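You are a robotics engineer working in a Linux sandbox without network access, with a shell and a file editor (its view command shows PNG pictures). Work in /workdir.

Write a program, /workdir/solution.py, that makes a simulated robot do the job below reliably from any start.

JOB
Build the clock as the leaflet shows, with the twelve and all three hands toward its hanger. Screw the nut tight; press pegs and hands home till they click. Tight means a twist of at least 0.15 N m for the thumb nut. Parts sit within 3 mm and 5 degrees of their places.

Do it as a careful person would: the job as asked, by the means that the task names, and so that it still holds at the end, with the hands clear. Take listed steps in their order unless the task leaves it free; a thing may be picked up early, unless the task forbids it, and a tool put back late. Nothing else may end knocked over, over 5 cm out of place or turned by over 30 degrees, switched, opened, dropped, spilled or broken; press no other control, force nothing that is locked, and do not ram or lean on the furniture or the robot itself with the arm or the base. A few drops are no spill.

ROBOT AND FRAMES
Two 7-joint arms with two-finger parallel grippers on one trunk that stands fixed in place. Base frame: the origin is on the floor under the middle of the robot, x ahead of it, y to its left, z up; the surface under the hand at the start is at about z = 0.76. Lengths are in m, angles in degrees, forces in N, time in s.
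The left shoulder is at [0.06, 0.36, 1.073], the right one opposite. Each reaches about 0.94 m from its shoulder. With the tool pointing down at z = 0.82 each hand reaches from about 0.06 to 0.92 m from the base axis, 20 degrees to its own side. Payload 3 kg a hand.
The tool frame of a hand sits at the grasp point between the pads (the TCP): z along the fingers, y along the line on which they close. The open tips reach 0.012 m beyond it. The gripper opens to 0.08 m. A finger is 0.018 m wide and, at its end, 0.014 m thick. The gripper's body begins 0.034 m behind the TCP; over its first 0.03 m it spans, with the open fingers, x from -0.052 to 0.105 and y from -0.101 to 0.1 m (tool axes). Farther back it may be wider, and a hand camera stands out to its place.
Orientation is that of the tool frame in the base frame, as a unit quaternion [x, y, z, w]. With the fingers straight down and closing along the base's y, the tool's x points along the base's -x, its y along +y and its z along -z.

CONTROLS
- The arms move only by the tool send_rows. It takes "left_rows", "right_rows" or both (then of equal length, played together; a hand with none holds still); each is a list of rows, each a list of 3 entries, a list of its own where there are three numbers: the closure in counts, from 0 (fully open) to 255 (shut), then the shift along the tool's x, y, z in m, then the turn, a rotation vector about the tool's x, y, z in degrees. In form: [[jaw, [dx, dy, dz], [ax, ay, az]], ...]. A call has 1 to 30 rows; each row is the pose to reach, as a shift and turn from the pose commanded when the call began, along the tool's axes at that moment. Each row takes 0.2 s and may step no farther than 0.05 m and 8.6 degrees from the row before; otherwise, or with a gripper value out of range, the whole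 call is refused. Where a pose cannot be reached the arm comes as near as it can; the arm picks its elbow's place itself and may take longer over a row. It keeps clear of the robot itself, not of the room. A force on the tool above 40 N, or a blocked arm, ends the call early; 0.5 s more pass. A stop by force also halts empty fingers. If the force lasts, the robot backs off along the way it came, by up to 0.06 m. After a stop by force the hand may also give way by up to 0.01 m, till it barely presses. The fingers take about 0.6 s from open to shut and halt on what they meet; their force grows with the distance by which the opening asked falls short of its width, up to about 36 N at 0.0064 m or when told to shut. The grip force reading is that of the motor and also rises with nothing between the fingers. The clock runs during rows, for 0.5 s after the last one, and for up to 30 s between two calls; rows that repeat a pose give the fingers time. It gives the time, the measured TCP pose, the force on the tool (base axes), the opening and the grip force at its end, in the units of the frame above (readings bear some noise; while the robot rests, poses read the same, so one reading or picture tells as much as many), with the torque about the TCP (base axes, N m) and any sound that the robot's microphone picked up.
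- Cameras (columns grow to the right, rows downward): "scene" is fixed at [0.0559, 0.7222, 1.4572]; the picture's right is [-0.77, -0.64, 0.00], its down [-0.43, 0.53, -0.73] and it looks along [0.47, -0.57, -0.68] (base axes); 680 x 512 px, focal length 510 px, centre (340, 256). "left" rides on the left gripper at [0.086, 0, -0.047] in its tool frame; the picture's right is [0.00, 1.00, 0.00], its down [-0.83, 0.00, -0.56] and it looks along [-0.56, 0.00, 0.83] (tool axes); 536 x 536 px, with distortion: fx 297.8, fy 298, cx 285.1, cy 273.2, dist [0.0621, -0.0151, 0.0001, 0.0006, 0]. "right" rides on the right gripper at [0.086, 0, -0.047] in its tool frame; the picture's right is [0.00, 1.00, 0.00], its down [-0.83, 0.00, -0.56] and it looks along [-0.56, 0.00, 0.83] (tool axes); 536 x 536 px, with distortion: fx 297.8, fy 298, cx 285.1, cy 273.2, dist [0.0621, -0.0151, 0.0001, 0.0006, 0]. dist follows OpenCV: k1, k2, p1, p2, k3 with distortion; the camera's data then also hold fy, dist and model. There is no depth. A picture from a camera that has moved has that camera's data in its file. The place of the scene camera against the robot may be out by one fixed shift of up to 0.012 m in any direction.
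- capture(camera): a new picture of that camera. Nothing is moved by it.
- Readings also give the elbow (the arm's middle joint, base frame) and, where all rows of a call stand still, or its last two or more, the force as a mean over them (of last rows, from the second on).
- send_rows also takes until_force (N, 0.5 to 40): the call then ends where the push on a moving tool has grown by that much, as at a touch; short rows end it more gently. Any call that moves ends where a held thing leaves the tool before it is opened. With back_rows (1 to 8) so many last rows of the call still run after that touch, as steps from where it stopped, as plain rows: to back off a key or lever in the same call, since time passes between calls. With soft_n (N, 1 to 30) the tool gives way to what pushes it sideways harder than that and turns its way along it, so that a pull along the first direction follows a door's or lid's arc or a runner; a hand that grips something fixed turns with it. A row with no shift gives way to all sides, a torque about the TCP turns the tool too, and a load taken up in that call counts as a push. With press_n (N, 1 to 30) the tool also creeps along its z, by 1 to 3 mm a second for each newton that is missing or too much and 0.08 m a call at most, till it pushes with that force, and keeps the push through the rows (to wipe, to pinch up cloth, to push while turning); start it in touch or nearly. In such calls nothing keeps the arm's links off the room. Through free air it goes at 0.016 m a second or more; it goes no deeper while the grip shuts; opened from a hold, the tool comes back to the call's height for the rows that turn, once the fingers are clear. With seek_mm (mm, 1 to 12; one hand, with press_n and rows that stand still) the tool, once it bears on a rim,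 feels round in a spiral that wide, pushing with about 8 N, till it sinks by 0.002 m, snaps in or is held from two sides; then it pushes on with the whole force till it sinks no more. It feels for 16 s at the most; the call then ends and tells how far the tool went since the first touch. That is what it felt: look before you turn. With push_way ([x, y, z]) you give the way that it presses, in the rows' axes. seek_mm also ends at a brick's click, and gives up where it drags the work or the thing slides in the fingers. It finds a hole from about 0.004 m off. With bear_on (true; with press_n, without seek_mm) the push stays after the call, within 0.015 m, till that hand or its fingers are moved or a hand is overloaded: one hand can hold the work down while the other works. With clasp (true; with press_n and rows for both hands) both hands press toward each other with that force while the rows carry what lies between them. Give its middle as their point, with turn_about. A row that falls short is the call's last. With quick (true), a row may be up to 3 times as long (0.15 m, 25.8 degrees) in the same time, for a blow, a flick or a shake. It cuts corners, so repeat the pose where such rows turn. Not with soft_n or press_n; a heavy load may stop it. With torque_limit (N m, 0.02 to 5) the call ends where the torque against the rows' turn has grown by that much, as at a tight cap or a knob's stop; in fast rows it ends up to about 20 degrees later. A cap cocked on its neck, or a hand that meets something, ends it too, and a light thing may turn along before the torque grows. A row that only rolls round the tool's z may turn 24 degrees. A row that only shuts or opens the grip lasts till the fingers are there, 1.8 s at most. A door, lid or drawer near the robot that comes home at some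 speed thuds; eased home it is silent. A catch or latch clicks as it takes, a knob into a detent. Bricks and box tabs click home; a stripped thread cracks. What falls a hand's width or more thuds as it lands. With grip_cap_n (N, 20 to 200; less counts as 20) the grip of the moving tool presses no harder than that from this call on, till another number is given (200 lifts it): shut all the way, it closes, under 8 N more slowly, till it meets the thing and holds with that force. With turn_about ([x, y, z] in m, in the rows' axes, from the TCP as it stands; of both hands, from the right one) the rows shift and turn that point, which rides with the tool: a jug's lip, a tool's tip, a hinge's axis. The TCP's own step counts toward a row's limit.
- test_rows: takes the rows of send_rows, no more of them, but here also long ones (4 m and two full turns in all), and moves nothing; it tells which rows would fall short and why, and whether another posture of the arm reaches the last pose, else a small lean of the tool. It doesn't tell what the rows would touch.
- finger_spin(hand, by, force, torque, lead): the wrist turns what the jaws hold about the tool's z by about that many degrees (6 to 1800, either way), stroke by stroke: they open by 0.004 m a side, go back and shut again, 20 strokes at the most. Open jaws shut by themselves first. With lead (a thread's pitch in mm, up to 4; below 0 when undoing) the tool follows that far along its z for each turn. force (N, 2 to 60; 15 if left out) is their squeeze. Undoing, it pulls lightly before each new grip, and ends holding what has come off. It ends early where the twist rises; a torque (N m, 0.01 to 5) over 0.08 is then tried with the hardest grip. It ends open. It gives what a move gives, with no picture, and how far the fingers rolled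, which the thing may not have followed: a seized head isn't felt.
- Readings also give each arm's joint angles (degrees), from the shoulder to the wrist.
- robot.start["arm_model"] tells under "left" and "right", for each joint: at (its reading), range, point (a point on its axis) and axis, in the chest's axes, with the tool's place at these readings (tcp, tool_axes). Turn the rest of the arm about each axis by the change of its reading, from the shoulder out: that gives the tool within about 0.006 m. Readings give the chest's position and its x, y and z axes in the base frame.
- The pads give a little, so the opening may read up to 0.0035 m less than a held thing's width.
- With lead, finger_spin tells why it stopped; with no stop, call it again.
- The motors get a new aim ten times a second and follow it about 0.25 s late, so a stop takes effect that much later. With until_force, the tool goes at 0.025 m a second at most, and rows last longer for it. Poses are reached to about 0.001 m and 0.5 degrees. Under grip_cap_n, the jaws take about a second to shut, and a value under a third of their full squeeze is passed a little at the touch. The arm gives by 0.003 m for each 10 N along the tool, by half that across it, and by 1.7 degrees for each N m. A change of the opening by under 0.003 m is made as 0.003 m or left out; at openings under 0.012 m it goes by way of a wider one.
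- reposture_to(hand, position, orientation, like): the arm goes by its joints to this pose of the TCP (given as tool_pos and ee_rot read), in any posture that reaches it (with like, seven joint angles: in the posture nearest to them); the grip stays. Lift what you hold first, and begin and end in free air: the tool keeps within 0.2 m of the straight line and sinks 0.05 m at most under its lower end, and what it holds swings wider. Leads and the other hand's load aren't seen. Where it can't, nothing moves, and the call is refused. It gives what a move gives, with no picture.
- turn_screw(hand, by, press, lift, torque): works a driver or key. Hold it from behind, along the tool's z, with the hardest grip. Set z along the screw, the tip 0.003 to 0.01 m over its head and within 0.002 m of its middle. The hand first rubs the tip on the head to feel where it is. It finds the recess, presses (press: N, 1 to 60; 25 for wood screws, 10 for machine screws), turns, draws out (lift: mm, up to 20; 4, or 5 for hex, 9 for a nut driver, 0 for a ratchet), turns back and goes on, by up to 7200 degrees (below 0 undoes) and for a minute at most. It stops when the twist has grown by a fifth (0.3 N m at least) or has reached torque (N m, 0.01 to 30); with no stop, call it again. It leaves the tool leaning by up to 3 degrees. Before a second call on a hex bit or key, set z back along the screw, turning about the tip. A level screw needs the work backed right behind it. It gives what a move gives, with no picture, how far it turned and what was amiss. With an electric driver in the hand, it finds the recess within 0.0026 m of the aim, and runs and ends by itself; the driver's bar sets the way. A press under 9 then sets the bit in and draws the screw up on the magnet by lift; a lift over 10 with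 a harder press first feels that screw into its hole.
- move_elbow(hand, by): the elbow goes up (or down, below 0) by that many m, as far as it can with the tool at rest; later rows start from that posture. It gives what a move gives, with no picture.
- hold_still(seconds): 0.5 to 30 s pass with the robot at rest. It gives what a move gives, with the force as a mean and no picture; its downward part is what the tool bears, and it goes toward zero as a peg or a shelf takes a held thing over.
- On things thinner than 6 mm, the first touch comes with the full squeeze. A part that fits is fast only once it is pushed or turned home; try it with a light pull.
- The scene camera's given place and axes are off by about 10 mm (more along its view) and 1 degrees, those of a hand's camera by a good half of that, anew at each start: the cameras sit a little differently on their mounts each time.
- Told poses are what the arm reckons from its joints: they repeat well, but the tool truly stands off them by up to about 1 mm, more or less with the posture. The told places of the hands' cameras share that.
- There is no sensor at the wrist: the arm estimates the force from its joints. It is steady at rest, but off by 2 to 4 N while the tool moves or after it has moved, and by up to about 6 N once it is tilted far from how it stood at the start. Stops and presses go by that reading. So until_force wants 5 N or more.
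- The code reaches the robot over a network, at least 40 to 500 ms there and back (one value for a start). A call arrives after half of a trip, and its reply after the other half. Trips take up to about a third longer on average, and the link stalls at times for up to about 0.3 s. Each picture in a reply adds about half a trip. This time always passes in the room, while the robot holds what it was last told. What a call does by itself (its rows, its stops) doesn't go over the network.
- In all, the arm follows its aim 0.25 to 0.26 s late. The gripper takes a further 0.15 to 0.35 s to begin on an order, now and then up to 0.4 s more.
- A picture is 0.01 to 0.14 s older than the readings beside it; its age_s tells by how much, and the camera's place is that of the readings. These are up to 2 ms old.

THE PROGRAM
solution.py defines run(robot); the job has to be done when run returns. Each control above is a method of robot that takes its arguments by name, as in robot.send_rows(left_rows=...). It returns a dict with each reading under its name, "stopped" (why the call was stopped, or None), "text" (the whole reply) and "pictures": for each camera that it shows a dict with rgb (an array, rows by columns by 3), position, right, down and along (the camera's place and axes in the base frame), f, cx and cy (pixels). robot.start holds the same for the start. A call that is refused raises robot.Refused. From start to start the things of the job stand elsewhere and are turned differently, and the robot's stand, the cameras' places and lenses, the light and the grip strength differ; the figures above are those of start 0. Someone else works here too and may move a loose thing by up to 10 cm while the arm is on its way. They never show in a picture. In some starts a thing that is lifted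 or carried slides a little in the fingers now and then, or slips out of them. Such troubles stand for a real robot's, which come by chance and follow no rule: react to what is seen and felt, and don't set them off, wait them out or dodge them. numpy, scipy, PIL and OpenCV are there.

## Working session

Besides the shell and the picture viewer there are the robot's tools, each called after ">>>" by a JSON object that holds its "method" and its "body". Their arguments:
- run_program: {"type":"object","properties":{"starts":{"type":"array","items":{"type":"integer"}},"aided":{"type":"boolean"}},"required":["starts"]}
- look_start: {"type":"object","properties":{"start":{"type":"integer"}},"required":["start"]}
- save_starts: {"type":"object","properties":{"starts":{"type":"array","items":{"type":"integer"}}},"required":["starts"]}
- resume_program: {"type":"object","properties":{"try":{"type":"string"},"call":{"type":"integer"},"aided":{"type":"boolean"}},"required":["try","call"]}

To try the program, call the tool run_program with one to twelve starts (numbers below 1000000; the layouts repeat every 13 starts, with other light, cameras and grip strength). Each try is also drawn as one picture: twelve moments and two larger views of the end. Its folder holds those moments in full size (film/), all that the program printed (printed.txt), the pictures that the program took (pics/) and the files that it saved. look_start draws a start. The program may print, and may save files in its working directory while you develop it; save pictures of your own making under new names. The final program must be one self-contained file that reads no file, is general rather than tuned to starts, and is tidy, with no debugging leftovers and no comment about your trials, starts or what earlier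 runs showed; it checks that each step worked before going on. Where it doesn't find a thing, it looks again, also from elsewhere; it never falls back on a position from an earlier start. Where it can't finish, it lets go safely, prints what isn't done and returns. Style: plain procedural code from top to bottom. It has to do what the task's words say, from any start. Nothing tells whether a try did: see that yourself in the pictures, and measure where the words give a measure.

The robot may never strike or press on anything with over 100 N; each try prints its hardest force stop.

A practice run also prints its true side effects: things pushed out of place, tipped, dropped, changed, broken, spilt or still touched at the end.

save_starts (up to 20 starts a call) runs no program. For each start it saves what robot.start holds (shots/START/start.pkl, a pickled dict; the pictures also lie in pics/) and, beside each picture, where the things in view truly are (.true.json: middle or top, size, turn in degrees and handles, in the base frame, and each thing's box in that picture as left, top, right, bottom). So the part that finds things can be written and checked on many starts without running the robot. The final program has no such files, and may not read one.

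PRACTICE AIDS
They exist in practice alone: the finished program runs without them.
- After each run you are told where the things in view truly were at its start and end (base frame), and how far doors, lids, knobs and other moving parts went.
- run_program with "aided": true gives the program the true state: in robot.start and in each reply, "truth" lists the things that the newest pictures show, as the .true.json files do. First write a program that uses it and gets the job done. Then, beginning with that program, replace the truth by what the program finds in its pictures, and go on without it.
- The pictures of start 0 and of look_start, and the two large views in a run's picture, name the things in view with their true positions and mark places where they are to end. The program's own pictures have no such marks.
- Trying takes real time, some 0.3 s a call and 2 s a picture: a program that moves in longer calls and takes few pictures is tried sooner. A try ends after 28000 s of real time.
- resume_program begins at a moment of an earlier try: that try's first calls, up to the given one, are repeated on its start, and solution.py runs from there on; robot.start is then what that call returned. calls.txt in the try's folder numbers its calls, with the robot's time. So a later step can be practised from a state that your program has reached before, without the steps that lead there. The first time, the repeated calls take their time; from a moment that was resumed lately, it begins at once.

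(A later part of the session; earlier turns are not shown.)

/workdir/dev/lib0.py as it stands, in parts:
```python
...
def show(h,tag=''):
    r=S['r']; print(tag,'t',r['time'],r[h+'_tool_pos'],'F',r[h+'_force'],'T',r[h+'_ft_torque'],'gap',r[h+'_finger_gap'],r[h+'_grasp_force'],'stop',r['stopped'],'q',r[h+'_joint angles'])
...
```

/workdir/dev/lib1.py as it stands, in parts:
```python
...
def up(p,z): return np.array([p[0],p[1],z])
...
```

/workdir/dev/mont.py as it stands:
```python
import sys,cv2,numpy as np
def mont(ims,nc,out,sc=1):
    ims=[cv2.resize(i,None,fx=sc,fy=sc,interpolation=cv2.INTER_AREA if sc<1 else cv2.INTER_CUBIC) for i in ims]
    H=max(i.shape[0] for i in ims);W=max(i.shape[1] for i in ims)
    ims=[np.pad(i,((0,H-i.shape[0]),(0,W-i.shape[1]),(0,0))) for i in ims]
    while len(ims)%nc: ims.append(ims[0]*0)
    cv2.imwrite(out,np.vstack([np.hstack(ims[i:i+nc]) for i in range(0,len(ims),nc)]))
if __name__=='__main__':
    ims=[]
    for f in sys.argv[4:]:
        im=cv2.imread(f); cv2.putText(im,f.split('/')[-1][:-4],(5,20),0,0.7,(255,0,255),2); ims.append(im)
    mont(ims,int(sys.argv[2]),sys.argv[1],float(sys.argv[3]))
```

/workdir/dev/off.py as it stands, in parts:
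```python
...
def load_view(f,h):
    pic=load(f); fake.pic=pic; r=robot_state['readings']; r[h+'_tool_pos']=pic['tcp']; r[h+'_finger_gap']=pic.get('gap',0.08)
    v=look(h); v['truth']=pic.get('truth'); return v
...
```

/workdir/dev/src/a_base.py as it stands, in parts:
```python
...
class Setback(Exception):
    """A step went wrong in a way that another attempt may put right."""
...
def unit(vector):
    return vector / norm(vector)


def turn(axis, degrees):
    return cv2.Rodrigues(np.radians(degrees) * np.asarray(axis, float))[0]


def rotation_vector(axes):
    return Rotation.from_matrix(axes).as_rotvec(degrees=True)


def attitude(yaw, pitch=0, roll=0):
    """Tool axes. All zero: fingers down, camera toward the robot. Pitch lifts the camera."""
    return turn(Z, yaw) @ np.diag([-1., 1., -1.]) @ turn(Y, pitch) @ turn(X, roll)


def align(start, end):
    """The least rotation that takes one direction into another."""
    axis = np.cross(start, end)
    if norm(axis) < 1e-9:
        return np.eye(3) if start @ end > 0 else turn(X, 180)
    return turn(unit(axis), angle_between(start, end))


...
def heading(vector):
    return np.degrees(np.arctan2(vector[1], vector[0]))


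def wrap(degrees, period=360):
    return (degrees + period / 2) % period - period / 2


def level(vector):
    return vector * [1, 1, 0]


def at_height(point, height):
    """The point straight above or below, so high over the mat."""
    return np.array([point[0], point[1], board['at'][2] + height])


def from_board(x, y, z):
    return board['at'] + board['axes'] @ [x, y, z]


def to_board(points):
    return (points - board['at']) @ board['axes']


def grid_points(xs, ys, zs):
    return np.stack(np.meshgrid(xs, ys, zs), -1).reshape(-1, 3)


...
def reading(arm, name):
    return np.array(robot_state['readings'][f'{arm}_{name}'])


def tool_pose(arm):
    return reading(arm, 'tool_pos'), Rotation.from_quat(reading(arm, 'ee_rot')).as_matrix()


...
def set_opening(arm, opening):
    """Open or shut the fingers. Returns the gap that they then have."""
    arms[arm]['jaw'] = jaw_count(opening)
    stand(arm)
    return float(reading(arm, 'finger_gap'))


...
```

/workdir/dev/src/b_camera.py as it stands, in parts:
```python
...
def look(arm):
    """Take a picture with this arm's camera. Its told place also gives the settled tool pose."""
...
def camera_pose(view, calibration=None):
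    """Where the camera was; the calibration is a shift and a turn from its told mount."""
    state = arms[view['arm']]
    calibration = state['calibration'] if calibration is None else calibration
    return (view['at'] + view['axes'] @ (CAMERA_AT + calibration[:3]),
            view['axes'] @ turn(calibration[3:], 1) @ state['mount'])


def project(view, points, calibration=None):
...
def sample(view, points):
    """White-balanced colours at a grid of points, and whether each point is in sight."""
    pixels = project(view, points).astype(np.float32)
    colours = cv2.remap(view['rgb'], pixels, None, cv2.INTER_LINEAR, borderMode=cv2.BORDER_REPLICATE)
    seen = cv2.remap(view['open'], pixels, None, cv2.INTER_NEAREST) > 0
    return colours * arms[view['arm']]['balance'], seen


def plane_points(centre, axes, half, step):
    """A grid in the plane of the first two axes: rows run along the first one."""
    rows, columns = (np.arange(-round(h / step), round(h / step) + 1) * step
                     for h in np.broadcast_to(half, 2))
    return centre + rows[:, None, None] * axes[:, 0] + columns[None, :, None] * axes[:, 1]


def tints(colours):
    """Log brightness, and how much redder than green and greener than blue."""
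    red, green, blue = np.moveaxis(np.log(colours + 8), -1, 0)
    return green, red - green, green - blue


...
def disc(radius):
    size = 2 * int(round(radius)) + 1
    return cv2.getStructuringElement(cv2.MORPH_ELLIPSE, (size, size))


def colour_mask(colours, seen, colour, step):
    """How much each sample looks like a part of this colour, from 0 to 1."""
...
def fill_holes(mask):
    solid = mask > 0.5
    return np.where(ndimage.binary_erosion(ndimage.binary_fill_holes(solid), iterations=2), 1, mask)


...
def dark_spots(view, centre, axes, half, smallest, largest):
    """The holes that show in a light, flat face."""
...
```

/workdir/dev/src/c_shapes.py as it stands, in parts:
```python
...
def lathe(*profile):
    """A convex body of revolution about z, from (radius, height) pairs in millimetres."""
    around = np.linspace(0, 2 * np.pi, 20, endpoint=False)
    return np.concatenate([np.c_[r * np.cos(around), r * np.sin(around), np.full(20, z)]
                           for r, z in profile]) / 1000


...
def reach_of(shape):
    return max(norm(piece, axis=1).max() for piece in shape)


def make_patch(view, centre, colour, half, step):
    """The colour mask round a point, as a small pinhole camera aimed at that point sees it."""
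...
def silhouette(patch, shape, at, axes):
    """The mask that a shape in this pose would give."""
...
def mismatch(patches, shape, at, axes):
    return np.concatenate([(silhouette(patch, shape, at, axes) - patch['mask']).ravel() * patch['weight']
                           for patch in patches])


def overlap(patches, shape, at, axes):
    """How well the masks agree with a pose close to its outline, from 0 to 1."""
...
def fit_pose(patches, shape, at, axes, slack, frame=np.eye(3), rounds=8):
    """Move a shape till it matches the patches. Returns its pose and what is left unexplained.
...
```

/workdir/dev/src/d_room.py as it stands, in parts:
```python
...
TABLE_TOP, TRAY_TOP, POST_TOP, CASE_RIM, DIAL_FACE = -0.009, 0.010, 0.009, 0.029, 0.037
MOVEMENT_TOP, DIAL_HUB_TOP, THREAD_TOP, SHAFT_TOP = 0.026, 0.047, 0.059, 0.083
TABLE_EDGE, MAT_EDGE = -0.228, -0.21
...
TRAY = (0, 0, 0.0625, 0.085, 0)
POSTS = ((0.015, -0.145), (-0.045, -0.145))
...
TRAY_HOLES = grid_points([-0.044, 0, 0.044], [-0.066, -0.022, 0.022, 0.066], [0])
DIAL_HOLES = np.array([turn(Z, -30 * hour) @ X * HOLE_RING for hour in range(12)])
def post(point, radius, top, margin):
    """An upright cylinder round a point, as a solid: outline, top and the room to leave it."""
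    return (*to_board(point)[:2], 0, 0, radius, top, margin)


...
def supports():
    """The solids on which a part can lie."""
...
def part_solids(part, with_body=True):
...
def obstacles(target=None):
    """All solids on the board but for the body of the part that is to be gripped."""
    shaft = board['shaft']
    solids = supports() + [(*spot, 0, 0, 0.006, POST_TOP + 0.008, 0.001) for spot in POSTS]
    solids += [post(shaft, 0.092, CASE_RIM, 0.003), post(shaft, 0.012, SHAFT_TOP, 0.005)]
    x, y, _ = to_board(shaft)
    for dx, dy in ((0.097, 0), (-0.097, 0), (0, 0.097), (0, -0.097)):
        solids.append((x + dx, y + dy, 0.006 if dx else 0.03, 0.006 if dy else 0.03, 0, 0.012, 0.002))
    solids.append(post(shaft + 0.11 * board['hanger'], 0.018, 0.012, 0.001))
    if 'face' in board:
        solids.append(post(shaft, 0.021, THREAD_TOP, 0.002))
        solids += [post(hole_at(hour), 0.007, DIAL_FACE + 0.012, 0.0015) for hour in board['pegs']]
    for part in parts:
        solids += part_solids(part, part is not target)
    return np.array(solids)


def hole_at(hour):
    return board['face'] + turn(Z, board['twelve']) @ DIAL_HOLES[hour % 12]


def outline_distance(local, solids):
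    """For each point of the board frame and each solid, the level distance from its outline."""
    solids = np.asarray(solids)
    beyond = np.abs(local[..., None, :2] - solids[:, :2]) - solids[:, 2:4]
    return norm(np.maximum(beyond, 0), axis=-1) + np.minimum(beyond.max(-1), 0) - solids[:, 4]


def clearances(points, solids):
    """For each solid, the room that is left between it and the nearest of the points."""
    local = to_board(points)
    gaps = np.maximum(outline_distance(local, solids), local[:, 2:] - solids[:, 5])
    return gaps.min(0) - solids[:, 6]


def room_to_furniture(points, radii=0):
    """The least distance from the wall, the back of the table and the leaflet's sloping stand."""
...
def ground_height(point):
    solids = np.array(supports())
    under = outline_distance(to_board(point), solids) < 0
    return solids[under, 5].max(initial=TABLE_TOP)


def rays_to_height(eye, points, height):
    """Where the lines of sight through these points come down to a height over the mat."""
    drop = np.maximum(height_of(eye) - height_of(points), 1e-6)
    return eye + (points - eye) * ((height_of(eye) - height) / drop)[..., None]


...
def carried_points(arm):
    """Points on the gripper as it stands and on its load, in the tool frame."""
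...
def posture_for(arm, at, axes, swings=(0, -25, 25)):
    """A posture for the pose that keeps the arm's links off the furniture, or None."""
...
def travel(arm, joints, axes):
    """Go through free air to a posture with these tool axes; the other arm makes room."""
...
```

```bash
cd /workdir/dev/src; python - <<'E'
s=open('d_room.py').read()
s=s.replace('''    for dx, dy in ((0.097, 0), (-0.097, 0), (0, 0.097), (0, -0.097)):
        solids.append((x + dx, y + dy, 0.006 if dx else 0.03, 0.006 if dy else 0.03, 0, 0.012, 0.002))
    solids.append(post(shaft + 0.11 * board['hanger'], 0.018, 0.012, 0.001))
''','''    for dx, dy in ((0.1, 0), (-0.1, 0), (0, 0.1), (0, -0.1)):       # the chocks round the case
        solids.append((x + dx, y + dy, 0.007 if dx else 0.03, 0.007 if dy else 0.03, 0, HANGER_TOP, 0.003))
    solids.append(post(shaft + 0.113 * board['hanger'], 0.019, HANGER_TOP, 0.002))
''').replace("MOVEMENT_TOP, DIAL_HUB_TOP, THREAD_TOP, SHAFT_TOP = 0.026, 0.047, 0.059, 0.083","HANGER_TOP, MOVEMENT_TOP, DIAL_HUB_TOP, THREAD_TOP, SHAFT_TOP = 0.026, 0.026, 0.047, 0.059, 0.083")
open('d_room.py','w').write(s)
E
cat > e_find.py <<'E'


# ---------------------------------------------------------------- finding the board

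def view_pose(target, distance, yaw, pitch):
    """The tool pose from which the hand camera looks at a point."""
    axes = attitude(yaw, pitch)
    return target - axes @ (distance * np.array([-0.56, 0, 0.83]) + CAMERA_AT), axes


def look_from(arm, poses):
    """Take a picture from the first of these poses that is free and in reach; None if none is."""
    points = carried_points(arm)
    for at, axes in poses:
        placed = points @ axes.T + at
        if 'at' in board and min(clearances(placed, obstacles()).min(), room_to_furniture(placed)) < 0.008:
            continue
        joints = posture_for(arm, at, axes)
        if joints is not None:
            travel(arm, joints, axes)
            return look(arm)
    return None


def balance_white(view, points):
    """Scale the camera's colours so that the mat, seen at these points, is grey."""
    state = arms[view['arm']]
    colours, seen = sample(view, points)
    middle = np.median(colours[seen], axis=0)
    state['balance'] = (state['balance'] * middle[1] / middle).astype(np.float32)


def spot_board(view):
    """Make out the peg tray and the case in an overhead picture. Returns whether both show."""
    step, mat_height = 0.002, 0.769
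    points = plane_points(np.array([0.55, 0, mat_height + TRAY_TOP]), np.eye(3), (0.35, 0.55), step)
    balance_white(view, points[100:250, 100:400])
    colours, seen = sample(view, points)
    light, redness, yellowness = tints(colours)
    usual = np.median(light[100:250, 100:400])
    wood = seen & (redness > 0.1) & (yellowness > 0.1) & (light > usual - 0.4)
    wood = cv2.morphologyEx(ndimage.binary_fill_holes(wood).astype(np.uint8), cv2.MORPH_OPEN, disc(7))
    brown = (seen & (redness > 0.15) & (light < usual - 0.4)).astype(np.float32)
    ring = disc(0.088 / step).astype(np.float32)
    roundness = cv2.filter2D(brown, -1, ring / ring.sum(), borderType=cv2.BORDER_CONSTANT)
    for outline in cv2.findContours(wood, cv2.RETR_EXTERNAL, cv2.CHAIN_APPROX_NONE)[0]:
        corners = points[outline[:, 0, 1], outline[:, 0, 0], :2].astype(np.float32)
        centre, sides, slant = cv2.minAreaRect(corners)
        if np.abs(np.sort(sides) - [2 * TRAY[2], 2 * TRAY[3]]).max() < 0.015 and roundness.max() > 0.5:
            case = points[np.unravel_index(roundness.argmax(), roundness.shape)]
            axes = turn(Z, wrap(slant + (90 if sides[0] > sides[1] else 0), 180))
            board.update(at=np.array([*centre, mat_height]), axes=axes, hanger=axes[:, 0])
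            board['shaft'] = at_height(rays_to_height(camera_pose(view)[0], case, CASE_RIM / 2), 0)
            return True
    return False


def find_board():
    for arm in ARMS:
        set_opening(arm, FULL_OPENING)
    for x, y in ((0.52, -0.1), (0.58, -0.18), (0.46, -0.05), (0.55, 0.02), (0.5, -0.3)):
        view = look_from('right', [(np.array([x, y, 1.11]), attitude(0, 30))])
        if view and spot_board(view):
            return
    raise Setback('the peg tray and the case are not in sight')


def fit_holes(views, pattern, at, yaw, slack, tolerance, calibration=None):
    """Fit a level pattern of holes to the dark spots in the views.

    `slack` tells how far x, y, z and yaw may change. With a calibration, that of the camera is
    fitted too. Returns position, yaw, calibration and the number of spots that agree.
    """
    start = np.r_[at, yaw, [] if calibration is None else calibration]
    slack = np.r_[slack, [] if calibration is None else [0.02] * 3 + [2] * 3]
    half = np.abs(pattern[:, :2]).max(0) + tolerance + 0.008

    def holes(values):
        return pattern @ turn(Z, values[3]).T + values[:3]

    pixels = []
    for view in views:
        spots = np.reshape(dark_spots(view, at, turn(Z, yaw), half, 0.0048, 0.0085), (-1, 3))
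        apart = norm(spots[:, None] - holes(start), axis=2)
        near = apart.min(1) < tolerance
        pixels.append((view, project(view, spots[near]), apart.argmin(1)[near]))

    def residuals(values):
        trial = None if calibration is None else values[4:]
        return np.concatenate([(project(view, holes(values)[which], trial) - seen).ravel() * 2
                               for view, seen, which in pixels] + [(values - start) / slack])

    fit = least_squares(residuals, start, loss='soft_l1', x_scale=slack)
    misses = norm(fit.fun[:-len(start)].reshape(-1, 2), axis=1) / 2
    return fit.x[:3], fit.x[3], fit.x[4:], int(np.sum(misses < 2))


def calibrate(arm):
    """Find how the camera sits on the hand, from the tray's holes seen from several sides.

    The first arm fixes the board frame; the other one's readings are shifted to agree with it.
    """
    state, views, offsets = arms[arm], [], []
    inward = -SIDE[arm]
    set_opening(arm, FULL_OPENING)
    for yaw, pitch, distance in ((0, 25, 0.22), (-35, 10, 0.16), (10, -5, 0.15), (45, 32, 0.17),
                                 (80, 0, 0.15), (115, 22, 0.17)):
        view = look_from(arm, [view_pose(from_board(0, 0, TRAY_TOP), distance, inward * (yaw + extra), lean)
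                               for extra in (0, 20, -20) for lean in (pitch, pitch / 2, 0)])
        if view:
            views.append(view)
            offsets.append(view['at'] - tool_pose(arm)[0])
    if len(views) < 4:
        raise Setback(f'the {arm} arm cannot look at the tray from enough sides')
    balance_white(views[0], plane_points(from_board(-0.11, 0, 0), board['axes'], (0.035, 0.1), 0.002))
    at, yaw = from_board(0, 0, TRAY_TOP), heading(board['axes'][:, 0])
    for tolerance in (0.021, 0.008, 0.002):
        at, yaw, state['calibration'], count = fit_holes(
            views, TRAY_HOLES, at, yaw, [0.03, 0.03, 0.03, 10], tolerance, state['calibration'])
    if count < 4 * len(views):
        raise Setback(f'the {arm} camera does not make out the holes of the tray')
    if arm == ARMS[0]:
        board.update(at=at - np.mean(offsets, axis=0) - TRAY_TOP * Z, axes=turn(Z, yaw))
    state['offset'] = state['offset'] + at - from_board(0, 0, TRAY_TOP)


# ---------------------------------------------------------------- finding the clock

THREAD = [lathe((4, 26), (4, 59)), lathe((1.7, 69), (1.7, 78))]
NUT_STACK = [lathe((12, 47), (12, 49)), lathe((13.5, 48.5), (13.5, 57.5)), lathe((1.7, 69), (1.7, 78))]
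WHITE_STEP = [lathe((3.2, 58), (3.2, 69))]


def shaft_shape():
    """What shows of gold round the shaft at this stage, from the mat's level up."""
    if 'nut' in board['fitted']:
        return NUT_STACK
    if 'brass washer' in board['fitted']:
        return [lathe((12, 47), (12, 49)), lathe((4, 49), (4, 59)), THREAD[1]]
    if 'dial' in board['fitted']:
        return [lathe((4, 47), (4, 59)), THREAD[1]]
    return [lathe((4, 29), (4, 59)), THREAD[1]] if 'rubber washer' in board['fitted'] else THREAD


def screen_off(patch, shape, at, axes):
    """Leave out of a patch what this shape may cover."""
    covered = (silhouette(patch, shape, at, axes) > 0.1).astype(np.uint8)
    patch['seen'] = patch['seen'] & (cv2.dilate(covered, disc(0.0008 / patch['step'])) == 0)
    patch['mask'] = patch['mask'] * patch['seen']


def locate_shaft(views, search=0.0):
    """Measure where the shaft stands. Returns whether the pictures bear it out."""
    shape, guess = shaft_shape(), board['shaft']
    patches = []
    for view in views:
        patch = make_patch(view, guess + 0.055 * Z, 'gold', 0.034 + search, 0.0004 + search / 40)
        load = arms[view['arm']]['load']
        if load:
            screen_off(patch, KINDS[load['kind']]['shape'], view['at'] + view['axes'] @ load['at'],
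                       view['axes'] @ load['axes'])
        for name, seat in SEATS.items():
            if name in POINTERS and name in board['fitted']:
                screen_off(patch, KINDS[name]['shape'], guess + seat * Z, turn(Z, heading(board['hanger'])))
        if 'nut' in board['fitted']:
            screen_off(patch, WHITE_STEP, guess, np.eye(3))
        patches.append(patch)
    span = np.linspace(-1, 1, 9) * max(search, 0.004)
    start = min(guess + grid_points(span, span, [0]),
                key=lambda at: np.sum(mismatch(patches, shape, at, np.eye(3)) ** 2))
    at, axes, _ = fit_pose(patches, shape, at_height(start, 0), np.eye(3), [0.01, 0.01, 0.0003, 0, 0, 0])
    found = overlap(patches, shape, at, axes) > 0.45
    if found:
        if 'face' in board:
            board['face'] = board['face'] + level(at - guess)
        board['shaft'] = at
    return found


def locate_hanger(view):
    """Find the way from the shaft to the brass hanger. Returns whether it shows."""
    bearings = np.radians(np.arange(0, 360, 0.25))
    ways = np.c_[np.cos(bearings), np.sin(bearings), 0 * bearings]
    radii = np.linspace(0.097, 0.126, 30)
    colours, seen = sample(view, at_height(board['shaft'], HANGER_TOP) + ways[:, None] * radii[:, None])
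    gold = colour_mask(colours, seen, 'gold', 0.001).mean(1)
    share = ndimage.uniform_filter1d(gold, 52, mode='wrap')
    near = ways @ ways[share.argmax()] > np.cos(np.radians(8.5))
    if share.max() < 0.5 or seen[near].mean() < 0.98:
        return False
    board['hanger'] = unit(gold[near] @ ways[near])
    return True


def twelve_heading(view, face):
    """The heading of the blue flower, which stands at the twelve; None if it is out of sight."""
    points = plane_points(face, np.eye(3), 0.06, 0.001)
    colours, seen = sample(view, points)
    blue = (colour_mask(colours, seen, 'blue', 0.001) > 0.5) & (norm(points - face, axis=2) < 0.058)
    return heading(points[blue].mean(0) - face) if blue.sum() > 80 else None


def measure_dial(views, face):
    """The middle of the dial's face and the heading of its twelve, from a rough place; or None."""
    headings = [way for way in (twelve_heading(view, face) for view in views) if way is not None]
    if not headings:
        return None
    twelve = headings[0]
    for tolerance in (0.016, 0.003):
        face, twelve, _, count = fit_holes(views, DIAL_HOLES, face, twelve, [0.02, 0.02, 0.005, 20], tolerance)
    return (face, twelve) if count >= 6 else None


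def spot_dial(views):
    """The dial as a loose part, found by its blue rim; or None."""
    step = 0.002
    points = plane_points(from_board(0, 0.25, 0.008), board['axes'], (0.35, 0.7), step)
    rim = disc(0.096 / step) - np.pad(disc(0.086 / step), 5)
    sightings = []
    for view in views:
        blue = colour_mask(*sample(view, points), 'blue', step)
        share = cv2.filter2D(blue, -1, rim / np.float32(rim.sum()), borderType=cv2.BORDER_CONSTANT)
        sightings.append((share.max(), points[np.unravel_index(share.argmax(), share.shape)], view))
    share, face, view = max(sightings, key=lambda sighting: sighting[0])
    found = measure_dial([view] + [other for other in views if other is not view], face) if share > 0.15 else None
    return found and {'kind': 'dial', 'at': found[0] + 0.005 * Z, 'axes': turn(Z, found[1])}


# ---------------------------------------------------------------- finding loose parts

def come_to_ground(eye, point):
    """The place on this line of sight that lies just over the tray, the mat or the like."""
    for top in sorted({solid[5] for solid in supports()}, reverse=True):
        spot = rays_to_height(eye, point, top + 0.005)
        if ground_height(spot) >= top:
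            break
    return spot


def sightings_in(view, colour, centre, half):
    """Places where a patch of this colour is thick enough for a head or a hub, with its size."""
    step = 0.001
    points = plane_points(at_height(centre, 0.005), board['axes'], half, step)
    mask = fill_holes(colour_mask(*sample(view, points), colour, step)) > 0.5
    depth = cv2.distanceTransform(mask.astype(np.uint8), cv2.DIST_L2, 5) * step
    peaks = (depth > 0.0036) & (depth < 0.022) & (depth >= cv2.dilate(depth, disc(6)) - 0.0003)
    labels, count = ndimage.label(peaks, np.ones((3, 3)))
    eye = camera_pose(view)[0]
    middles = np.round(ndimage.center_of_mass(peaks, labels, range(1, count + 1))).astype(int)
    return [(depth[row, column], come_to_ground(eye, points[row, column])) for row, column in middles]


def could_be_loose(spot):
    """Whether a part might lie here, and not a piece of the clock, the leaflet or the floor."""
    x, y, _ = to_board(spot)
    from_shaft = level(spot - board['shaft'])
    on_hanger = 0.08 < from_shaft @ board['hanger'] < 0.148 and norm(np.cross(from_shaft, board['hanger'])) < 0.02
    on_leaflet = x > 0.2 and y > 0.1
    seated = any(norm(level(spot - hole_at(hour))) < 0.011 for hour in board['pegs'])
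    return (x > TABLE_EDGE - 0.003 and y > -0.46 and norm(from_shaft) > 0.022
            and not (on_hanger or on_leaflet or seated))


def resting_poses(name, spot):
    """The ways in which such a part can lie at a place, as (shape, position, axes)."""
    kind, ground = KINDS[name], ground_height(spot)
    shape = kind['shape']
    flat, side = (at_height(spot, ground + kind[size] / 2) for size in ('height', 'width'))
    if 'washer' in name:
        on_post = min(norm(to_board(spot)[:2] - centre) for centre in POSTS) < 0.008
        return [(shape, flat + on_post * POST_TOP * Z, np.eye(3))]
    if name == 'nut':
        return [(shape, flat, np.eye(3))] + [(shape, side, turn(Z, yaw) @ turn(Y, 90)) for yaw in range(0, 180, 30)]
    if 'peg' in name:
        poses = [(shape, side, turn(Z, yaw) @ turn(Y, 90)) for yaw in range(0, 360, 20)]
        return poses + [([PEG_HEAD], flat, np.eye(3)) if ground > 0.005 else (shape, flat, turn(X, 180))]
    dip = np.degrees(kind['width'] / 2 / reach_of(shape))
    rolls = ((flat, np.eye(3)), (flat, turn(Y, 1.1 * dip) @ turn(X, 180)),
             (side, turn(Y, dip) @ turn(X, 90)), (side, turn(Y, dip) @ turn(X, -90)))
    return [(shape, at, turn(Z, yaw) @ roll) for yaw in range(0, 360, 5) for at, roll in rolls]


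def near_a_step(spot):
    tops = {ground_height(spot + shift) for shift in grid_points([-0.014, 0, 0.014], [-0.014, 0, 0.014], [0])}
    return len(tops) > 1


def identify(views, colour, spot):
    """The part of this colour that best explains what the views show at a place; or None."""
    def in_sight(view):
        return sample(view, plane_points(spot, np.eye(3), 0.006, 0.003))[1].mean() > 0.7

    views = sorted(filter(in_sight, views), key=lambda view: norm(camera_pose(view)[0] - spot))[:3]
    if not views:
        return None
    uneven = near_a_step(spot)
    guesses = []
    for name, kind in KINDS.items():
        if kind['colour'] != colour or name in board['fitted']:
            continue
        half = 0.094 if name in POINTERS else 0.028
        patches = [make_patch(view, spot, colour, half, 0.001) for view in views]
        blank = sum(np.sum((patch['mask'] * patch['weight']) ** 2) for patch in patches)
        poses = sorted(resting_poses(name, spot), key=lambda pose: np.sum(mismatch(patches, *pose) ** 2))
        tried = []
        for shape, at, axes in poses:
            if len(tried) < 5 and all(norm(rotation_vector(axes @ other.T)) > 25 for other in tried):
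                tried.append(axes)
                slack = [0.01, 0.01, 0.004 if uneven else 0.001, 1, 1, 30]
                at, axes, left = fit_pose(patches, shape, at, axes, slack, rounds=5)
                guesses.append((blank - left, name, shape, at, tried[-1], axes))
    if not guesses:
        return None
    _, name, shape, at, rest, axes = max(guesses, key=lambda guess: guess[0])
    step = 0.0005 if norm(camera_pose(views[0])[0] - spot) < 0.2 else 0.0008
    patches = [make_patch(view, at, colour, reach_of(shape) + 0.008, step) for view in views]
    axes = align(axes[2], rest[2]).T if False else axes @ align(rest[2], axes[2])
    at, axes, left = fit_pose(patches, shape, at, axes, [0.01, 0.01, 0.003 if uneven else 0.001, 0, 0, 30])
    tilted = fit_pose(patches, shape, at, axes, [0.01, 0.01, 0.003, 12, 12, 30])
    if left - tilted[2] > (0.15 if uneven else 0.4) * left and norm(rotation_vector(tilted[1] @ axes.T)) > 6:
        at, axes, _ = tilted
    quality = overlap(patches, shape, at, axes)
    return {'kind': name, 'at': at, 'axes': axes, 'quality': quality} if quality > 0.5 else None


def covered_by_part(spot, found):
    solids = [solid for part in found for solid in part_solids(part)]
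    return bool(solids) and outline_distance(to_board(spot), solids).min() < 0.004


def find_parts(views, colours, centre, half):
    """All loose parts of these colours that the views show in a stretch of the table."""
    found = []
    for colour in colours:
        sightings = [each for view in views for each in sightings_in(view, colour, centre, half)]
        tried, same_colour = [], []
        for _, spot in sorted(sightings, key=lambda sighting: -sighting[0]):
            fresh = all(norm(spot - other) > 0.006 for other in tried) and not covered_by_part(spot, same_colour)
            if fresh and could_be_loose(spot):
                tried.append(spot)
                part = identify(views, colour, spot)
                if part and could_be_loose(part['at']) and not covered_by_part(part['at'], same_colour):
                    same_colour.append(part)
        found += same_colour
    return found


def survey(closely=False):
    """Look over the whole work place and list the loose parts anew. Returns the views."""
    if closely:
        stations = [(x, y, 0.24) for y in np.arange(-0.3, 0.7, 0.16) for x in (-0.14, 0.1)]
    else:
        stations = [(-0.04, y, 0.33) for y in (-0.2, -0.02, 0.17, 0.33, 0.52)]
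    views = []
    for x, y, distance in stations:
        arm = 'right' if y < 0.2 else 'left'
        if reading(arm, 'finger_gap') < FULL_OPENING - 0.005:
            set_opening(arm, FULL_OPENING)
        views.append(look_from(arm, [view_pose(from_board(x + (30 - pitch) * 0.002, y, 0), distance, yaw, pitch)
                                     for yaw in (0, -40, 40) for pitch in (30, 20, 10, 0)]))
    views = [view for view in views if view]
    parts.clear()
    if 'dial' not in board['fitted']:
        parts.extend(filter(None, [spot_dial(views)]))
    parts.extend(find_parts(views, ('gold', 'red', 'black'), from_board(0.03, 0.17, 0), (0.28, 0.64)))
    return views
E
sed -i 's/    axes = align(axes\[2\], rest\[2\]).T if False else axes @ align(rest\[2\], axes\[2\])/    axes = axes @ align(rest[2], axes[2])/' e_find.py
cat > f_tmp.py <<'E'
SEATS={}
E
cat > /tmp/z.py <<'E'
import sys; sys.path.insert(0,'/workdir/dev')
from off import *
Wp={0:(0.495,-0.27),2:(0.645,-0.32),4:(0.495,-0.37),10:(0.595,-0.32),12:(0.545,-0.37)}
for s in range(1,13):
    W=Wp.get(s,(0.645,-0.27)); board.clear(); board.update(fitted=[],pegs=[]); parts.clear()
    for h in ARMS: arms[h]['calibration']=np.zeros(6); arms[h]['balance']=np.ones(3,np.float32)
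    v=load_view(f'runs/004_start{s}/R.pkl','right'); t0=time.time()
    ok=spot_board(v)
    print(s,ok,ok and (board['at']-[W[0]-.015,W[1]+.145,.769],round(heading(board['hanger']),1),board['shaft']-[W[0]-.075,W[1]+.37,.769]),round(time.time()-t0,2))
E
cd /workdir; python /tmp/z.py
```

```text
1 False False 0.05
2 True (array([ 0.004, -0.002,  0.   ]), np.float64(0.0), array([0.0108, 0.0055, 0.    ])) 0.04
3 True (array([ 0.005, -0.006,  0.   ]), np.float64(0.0), array([ 0.0088, -0.0148,  0.    ])) 0.03
4 True (array([-0.001,  0.003,  0.   ]), np.float64(0.0), array([-0.0074,  0.012 ,  0.    ])) 0.03
5 False False 0.03
6 False False 0.03
7 False False 0.03
8 False False 0.03
9 False False 0.03
10 True (array([-0.,  0.,  0.]), np.float64(0.0), array([0.0133, 0.0114, 0.    ])) 0.03
11 False False 0.03
12 True (array([-0.01 , -0.004,  0.   ]), np.float64(0.0), array([-0.0079,  0.0021,  0.    ])) 0.03
```

```bash
cd /workdir; python - <<'E'
s=open('dev/src/e_find.py').read()
s=s.replace('''    roundness = cv2.filter2D(brown, -1, ring / ring.sum(), borderType=cv2.BORDER_CONSTANT)
''','''    roundness = cv2.filter2D(brown + np.float32(0.3) * ~seen, -1, ring / ring.sum(),
                             borderType=cv2.BORDER_CONSTANT)
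''').replace("(redness > 0.15) & (light < usual - 0.4)","(redness > 0.08) & (light < usual - 0.4)")
open('dev/src/e_find.py','w').write(s)
E
cat > /tmp/z.py <<'E'
import sys; sys.path.insert(0,'/workdir/dev')
from off import *
Wp={0:(0.495,-0.27),2:(0.645,-0.32),4:(0.495,-0.37),10:(0.595,-0.32),12:(0.545,-0.37)}
ims=[]
for s in range(1,13):
    W=Wp.get(s,(0.645,-0.27)); board.clear(); board.update(fitted=[],pegs=[]); parts.clear()
    for h in ARMS: arms[h]['calibration']=np.zeros(6); arms[h]['balance']=np.ones(3,np.float32)
    v=load_view(f'runs/004_start{s}/R.pkl','right'); t0=time.time()
    ok=spot_board(v)
    print(s,ok,ok and (board['at']-[W[0]-.015,W[1]+.145,.769],round(heading(board['hanger']),1),board['shaft']-[W[0]-.075,W[1]+.37,.769]),round(time.time()-t0,2))
    points = plane_points(np.array([0.55, 0, .779]), np.eye(3), (0.35, 0.55), .002); c,seen=sample(v,points); l,r,y=tints(c); u=np.median(l[100:250,100:400])
    im=np.clip(c[...,::-1],0,255).astype(np.uint8); im[seen&(r>.08)&(l<u-.4)]=(255,0,255); im[seen&(r>.1)&(y>.1)&(l>u-.4)]=(0,255,0); im[~seen]//=2
    if s in (1,5,6,4,10,12): ims.append(im)
mont(ims,3,'/tmp/m.png')
E
python /tmp/z.py
```

```text
1 False False 0.03
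2 True (array([ 0.004, -0.002,  0.   ]), np.float64(0.0), array([0.0108, 0.0055, 0.    ])) 0.04
3 True (array([ 0.005, -0.006,  0.   ]), np.float64(0.0), array([ 0.0068, -0.0148,  0.    ])) 0.03
4 True (array([-0.001,  0.003,  0.   ]), np.float64(0.0), array([-0.0074,  0.01  ,  0.    ])) 0.03
5 False False 0.03
6 True (array([-0.008, -0.003,  0.   ]), np.float64(0.0), array([-0.005 , -0.0109,  0.    ])) 0.03
7 False False 0.03
8 False False 0.03
9 True (array([-0.007, -0.001,  0.   ]), np.float64(0.0), array([-0.009 , -0.0089,  0.    ])) 0.03
10 True (array([-0.,  0.,  0.]), np.float64(0.0), array([0.0133, 0.0114, 0.    ])) 0.03
11 False False 0.03
12 True (array([-0.01 , -0.004,  0.   ]), np.float64(0.0), array([-0.0079,  0.0021,  0.    ])) 0.03
```

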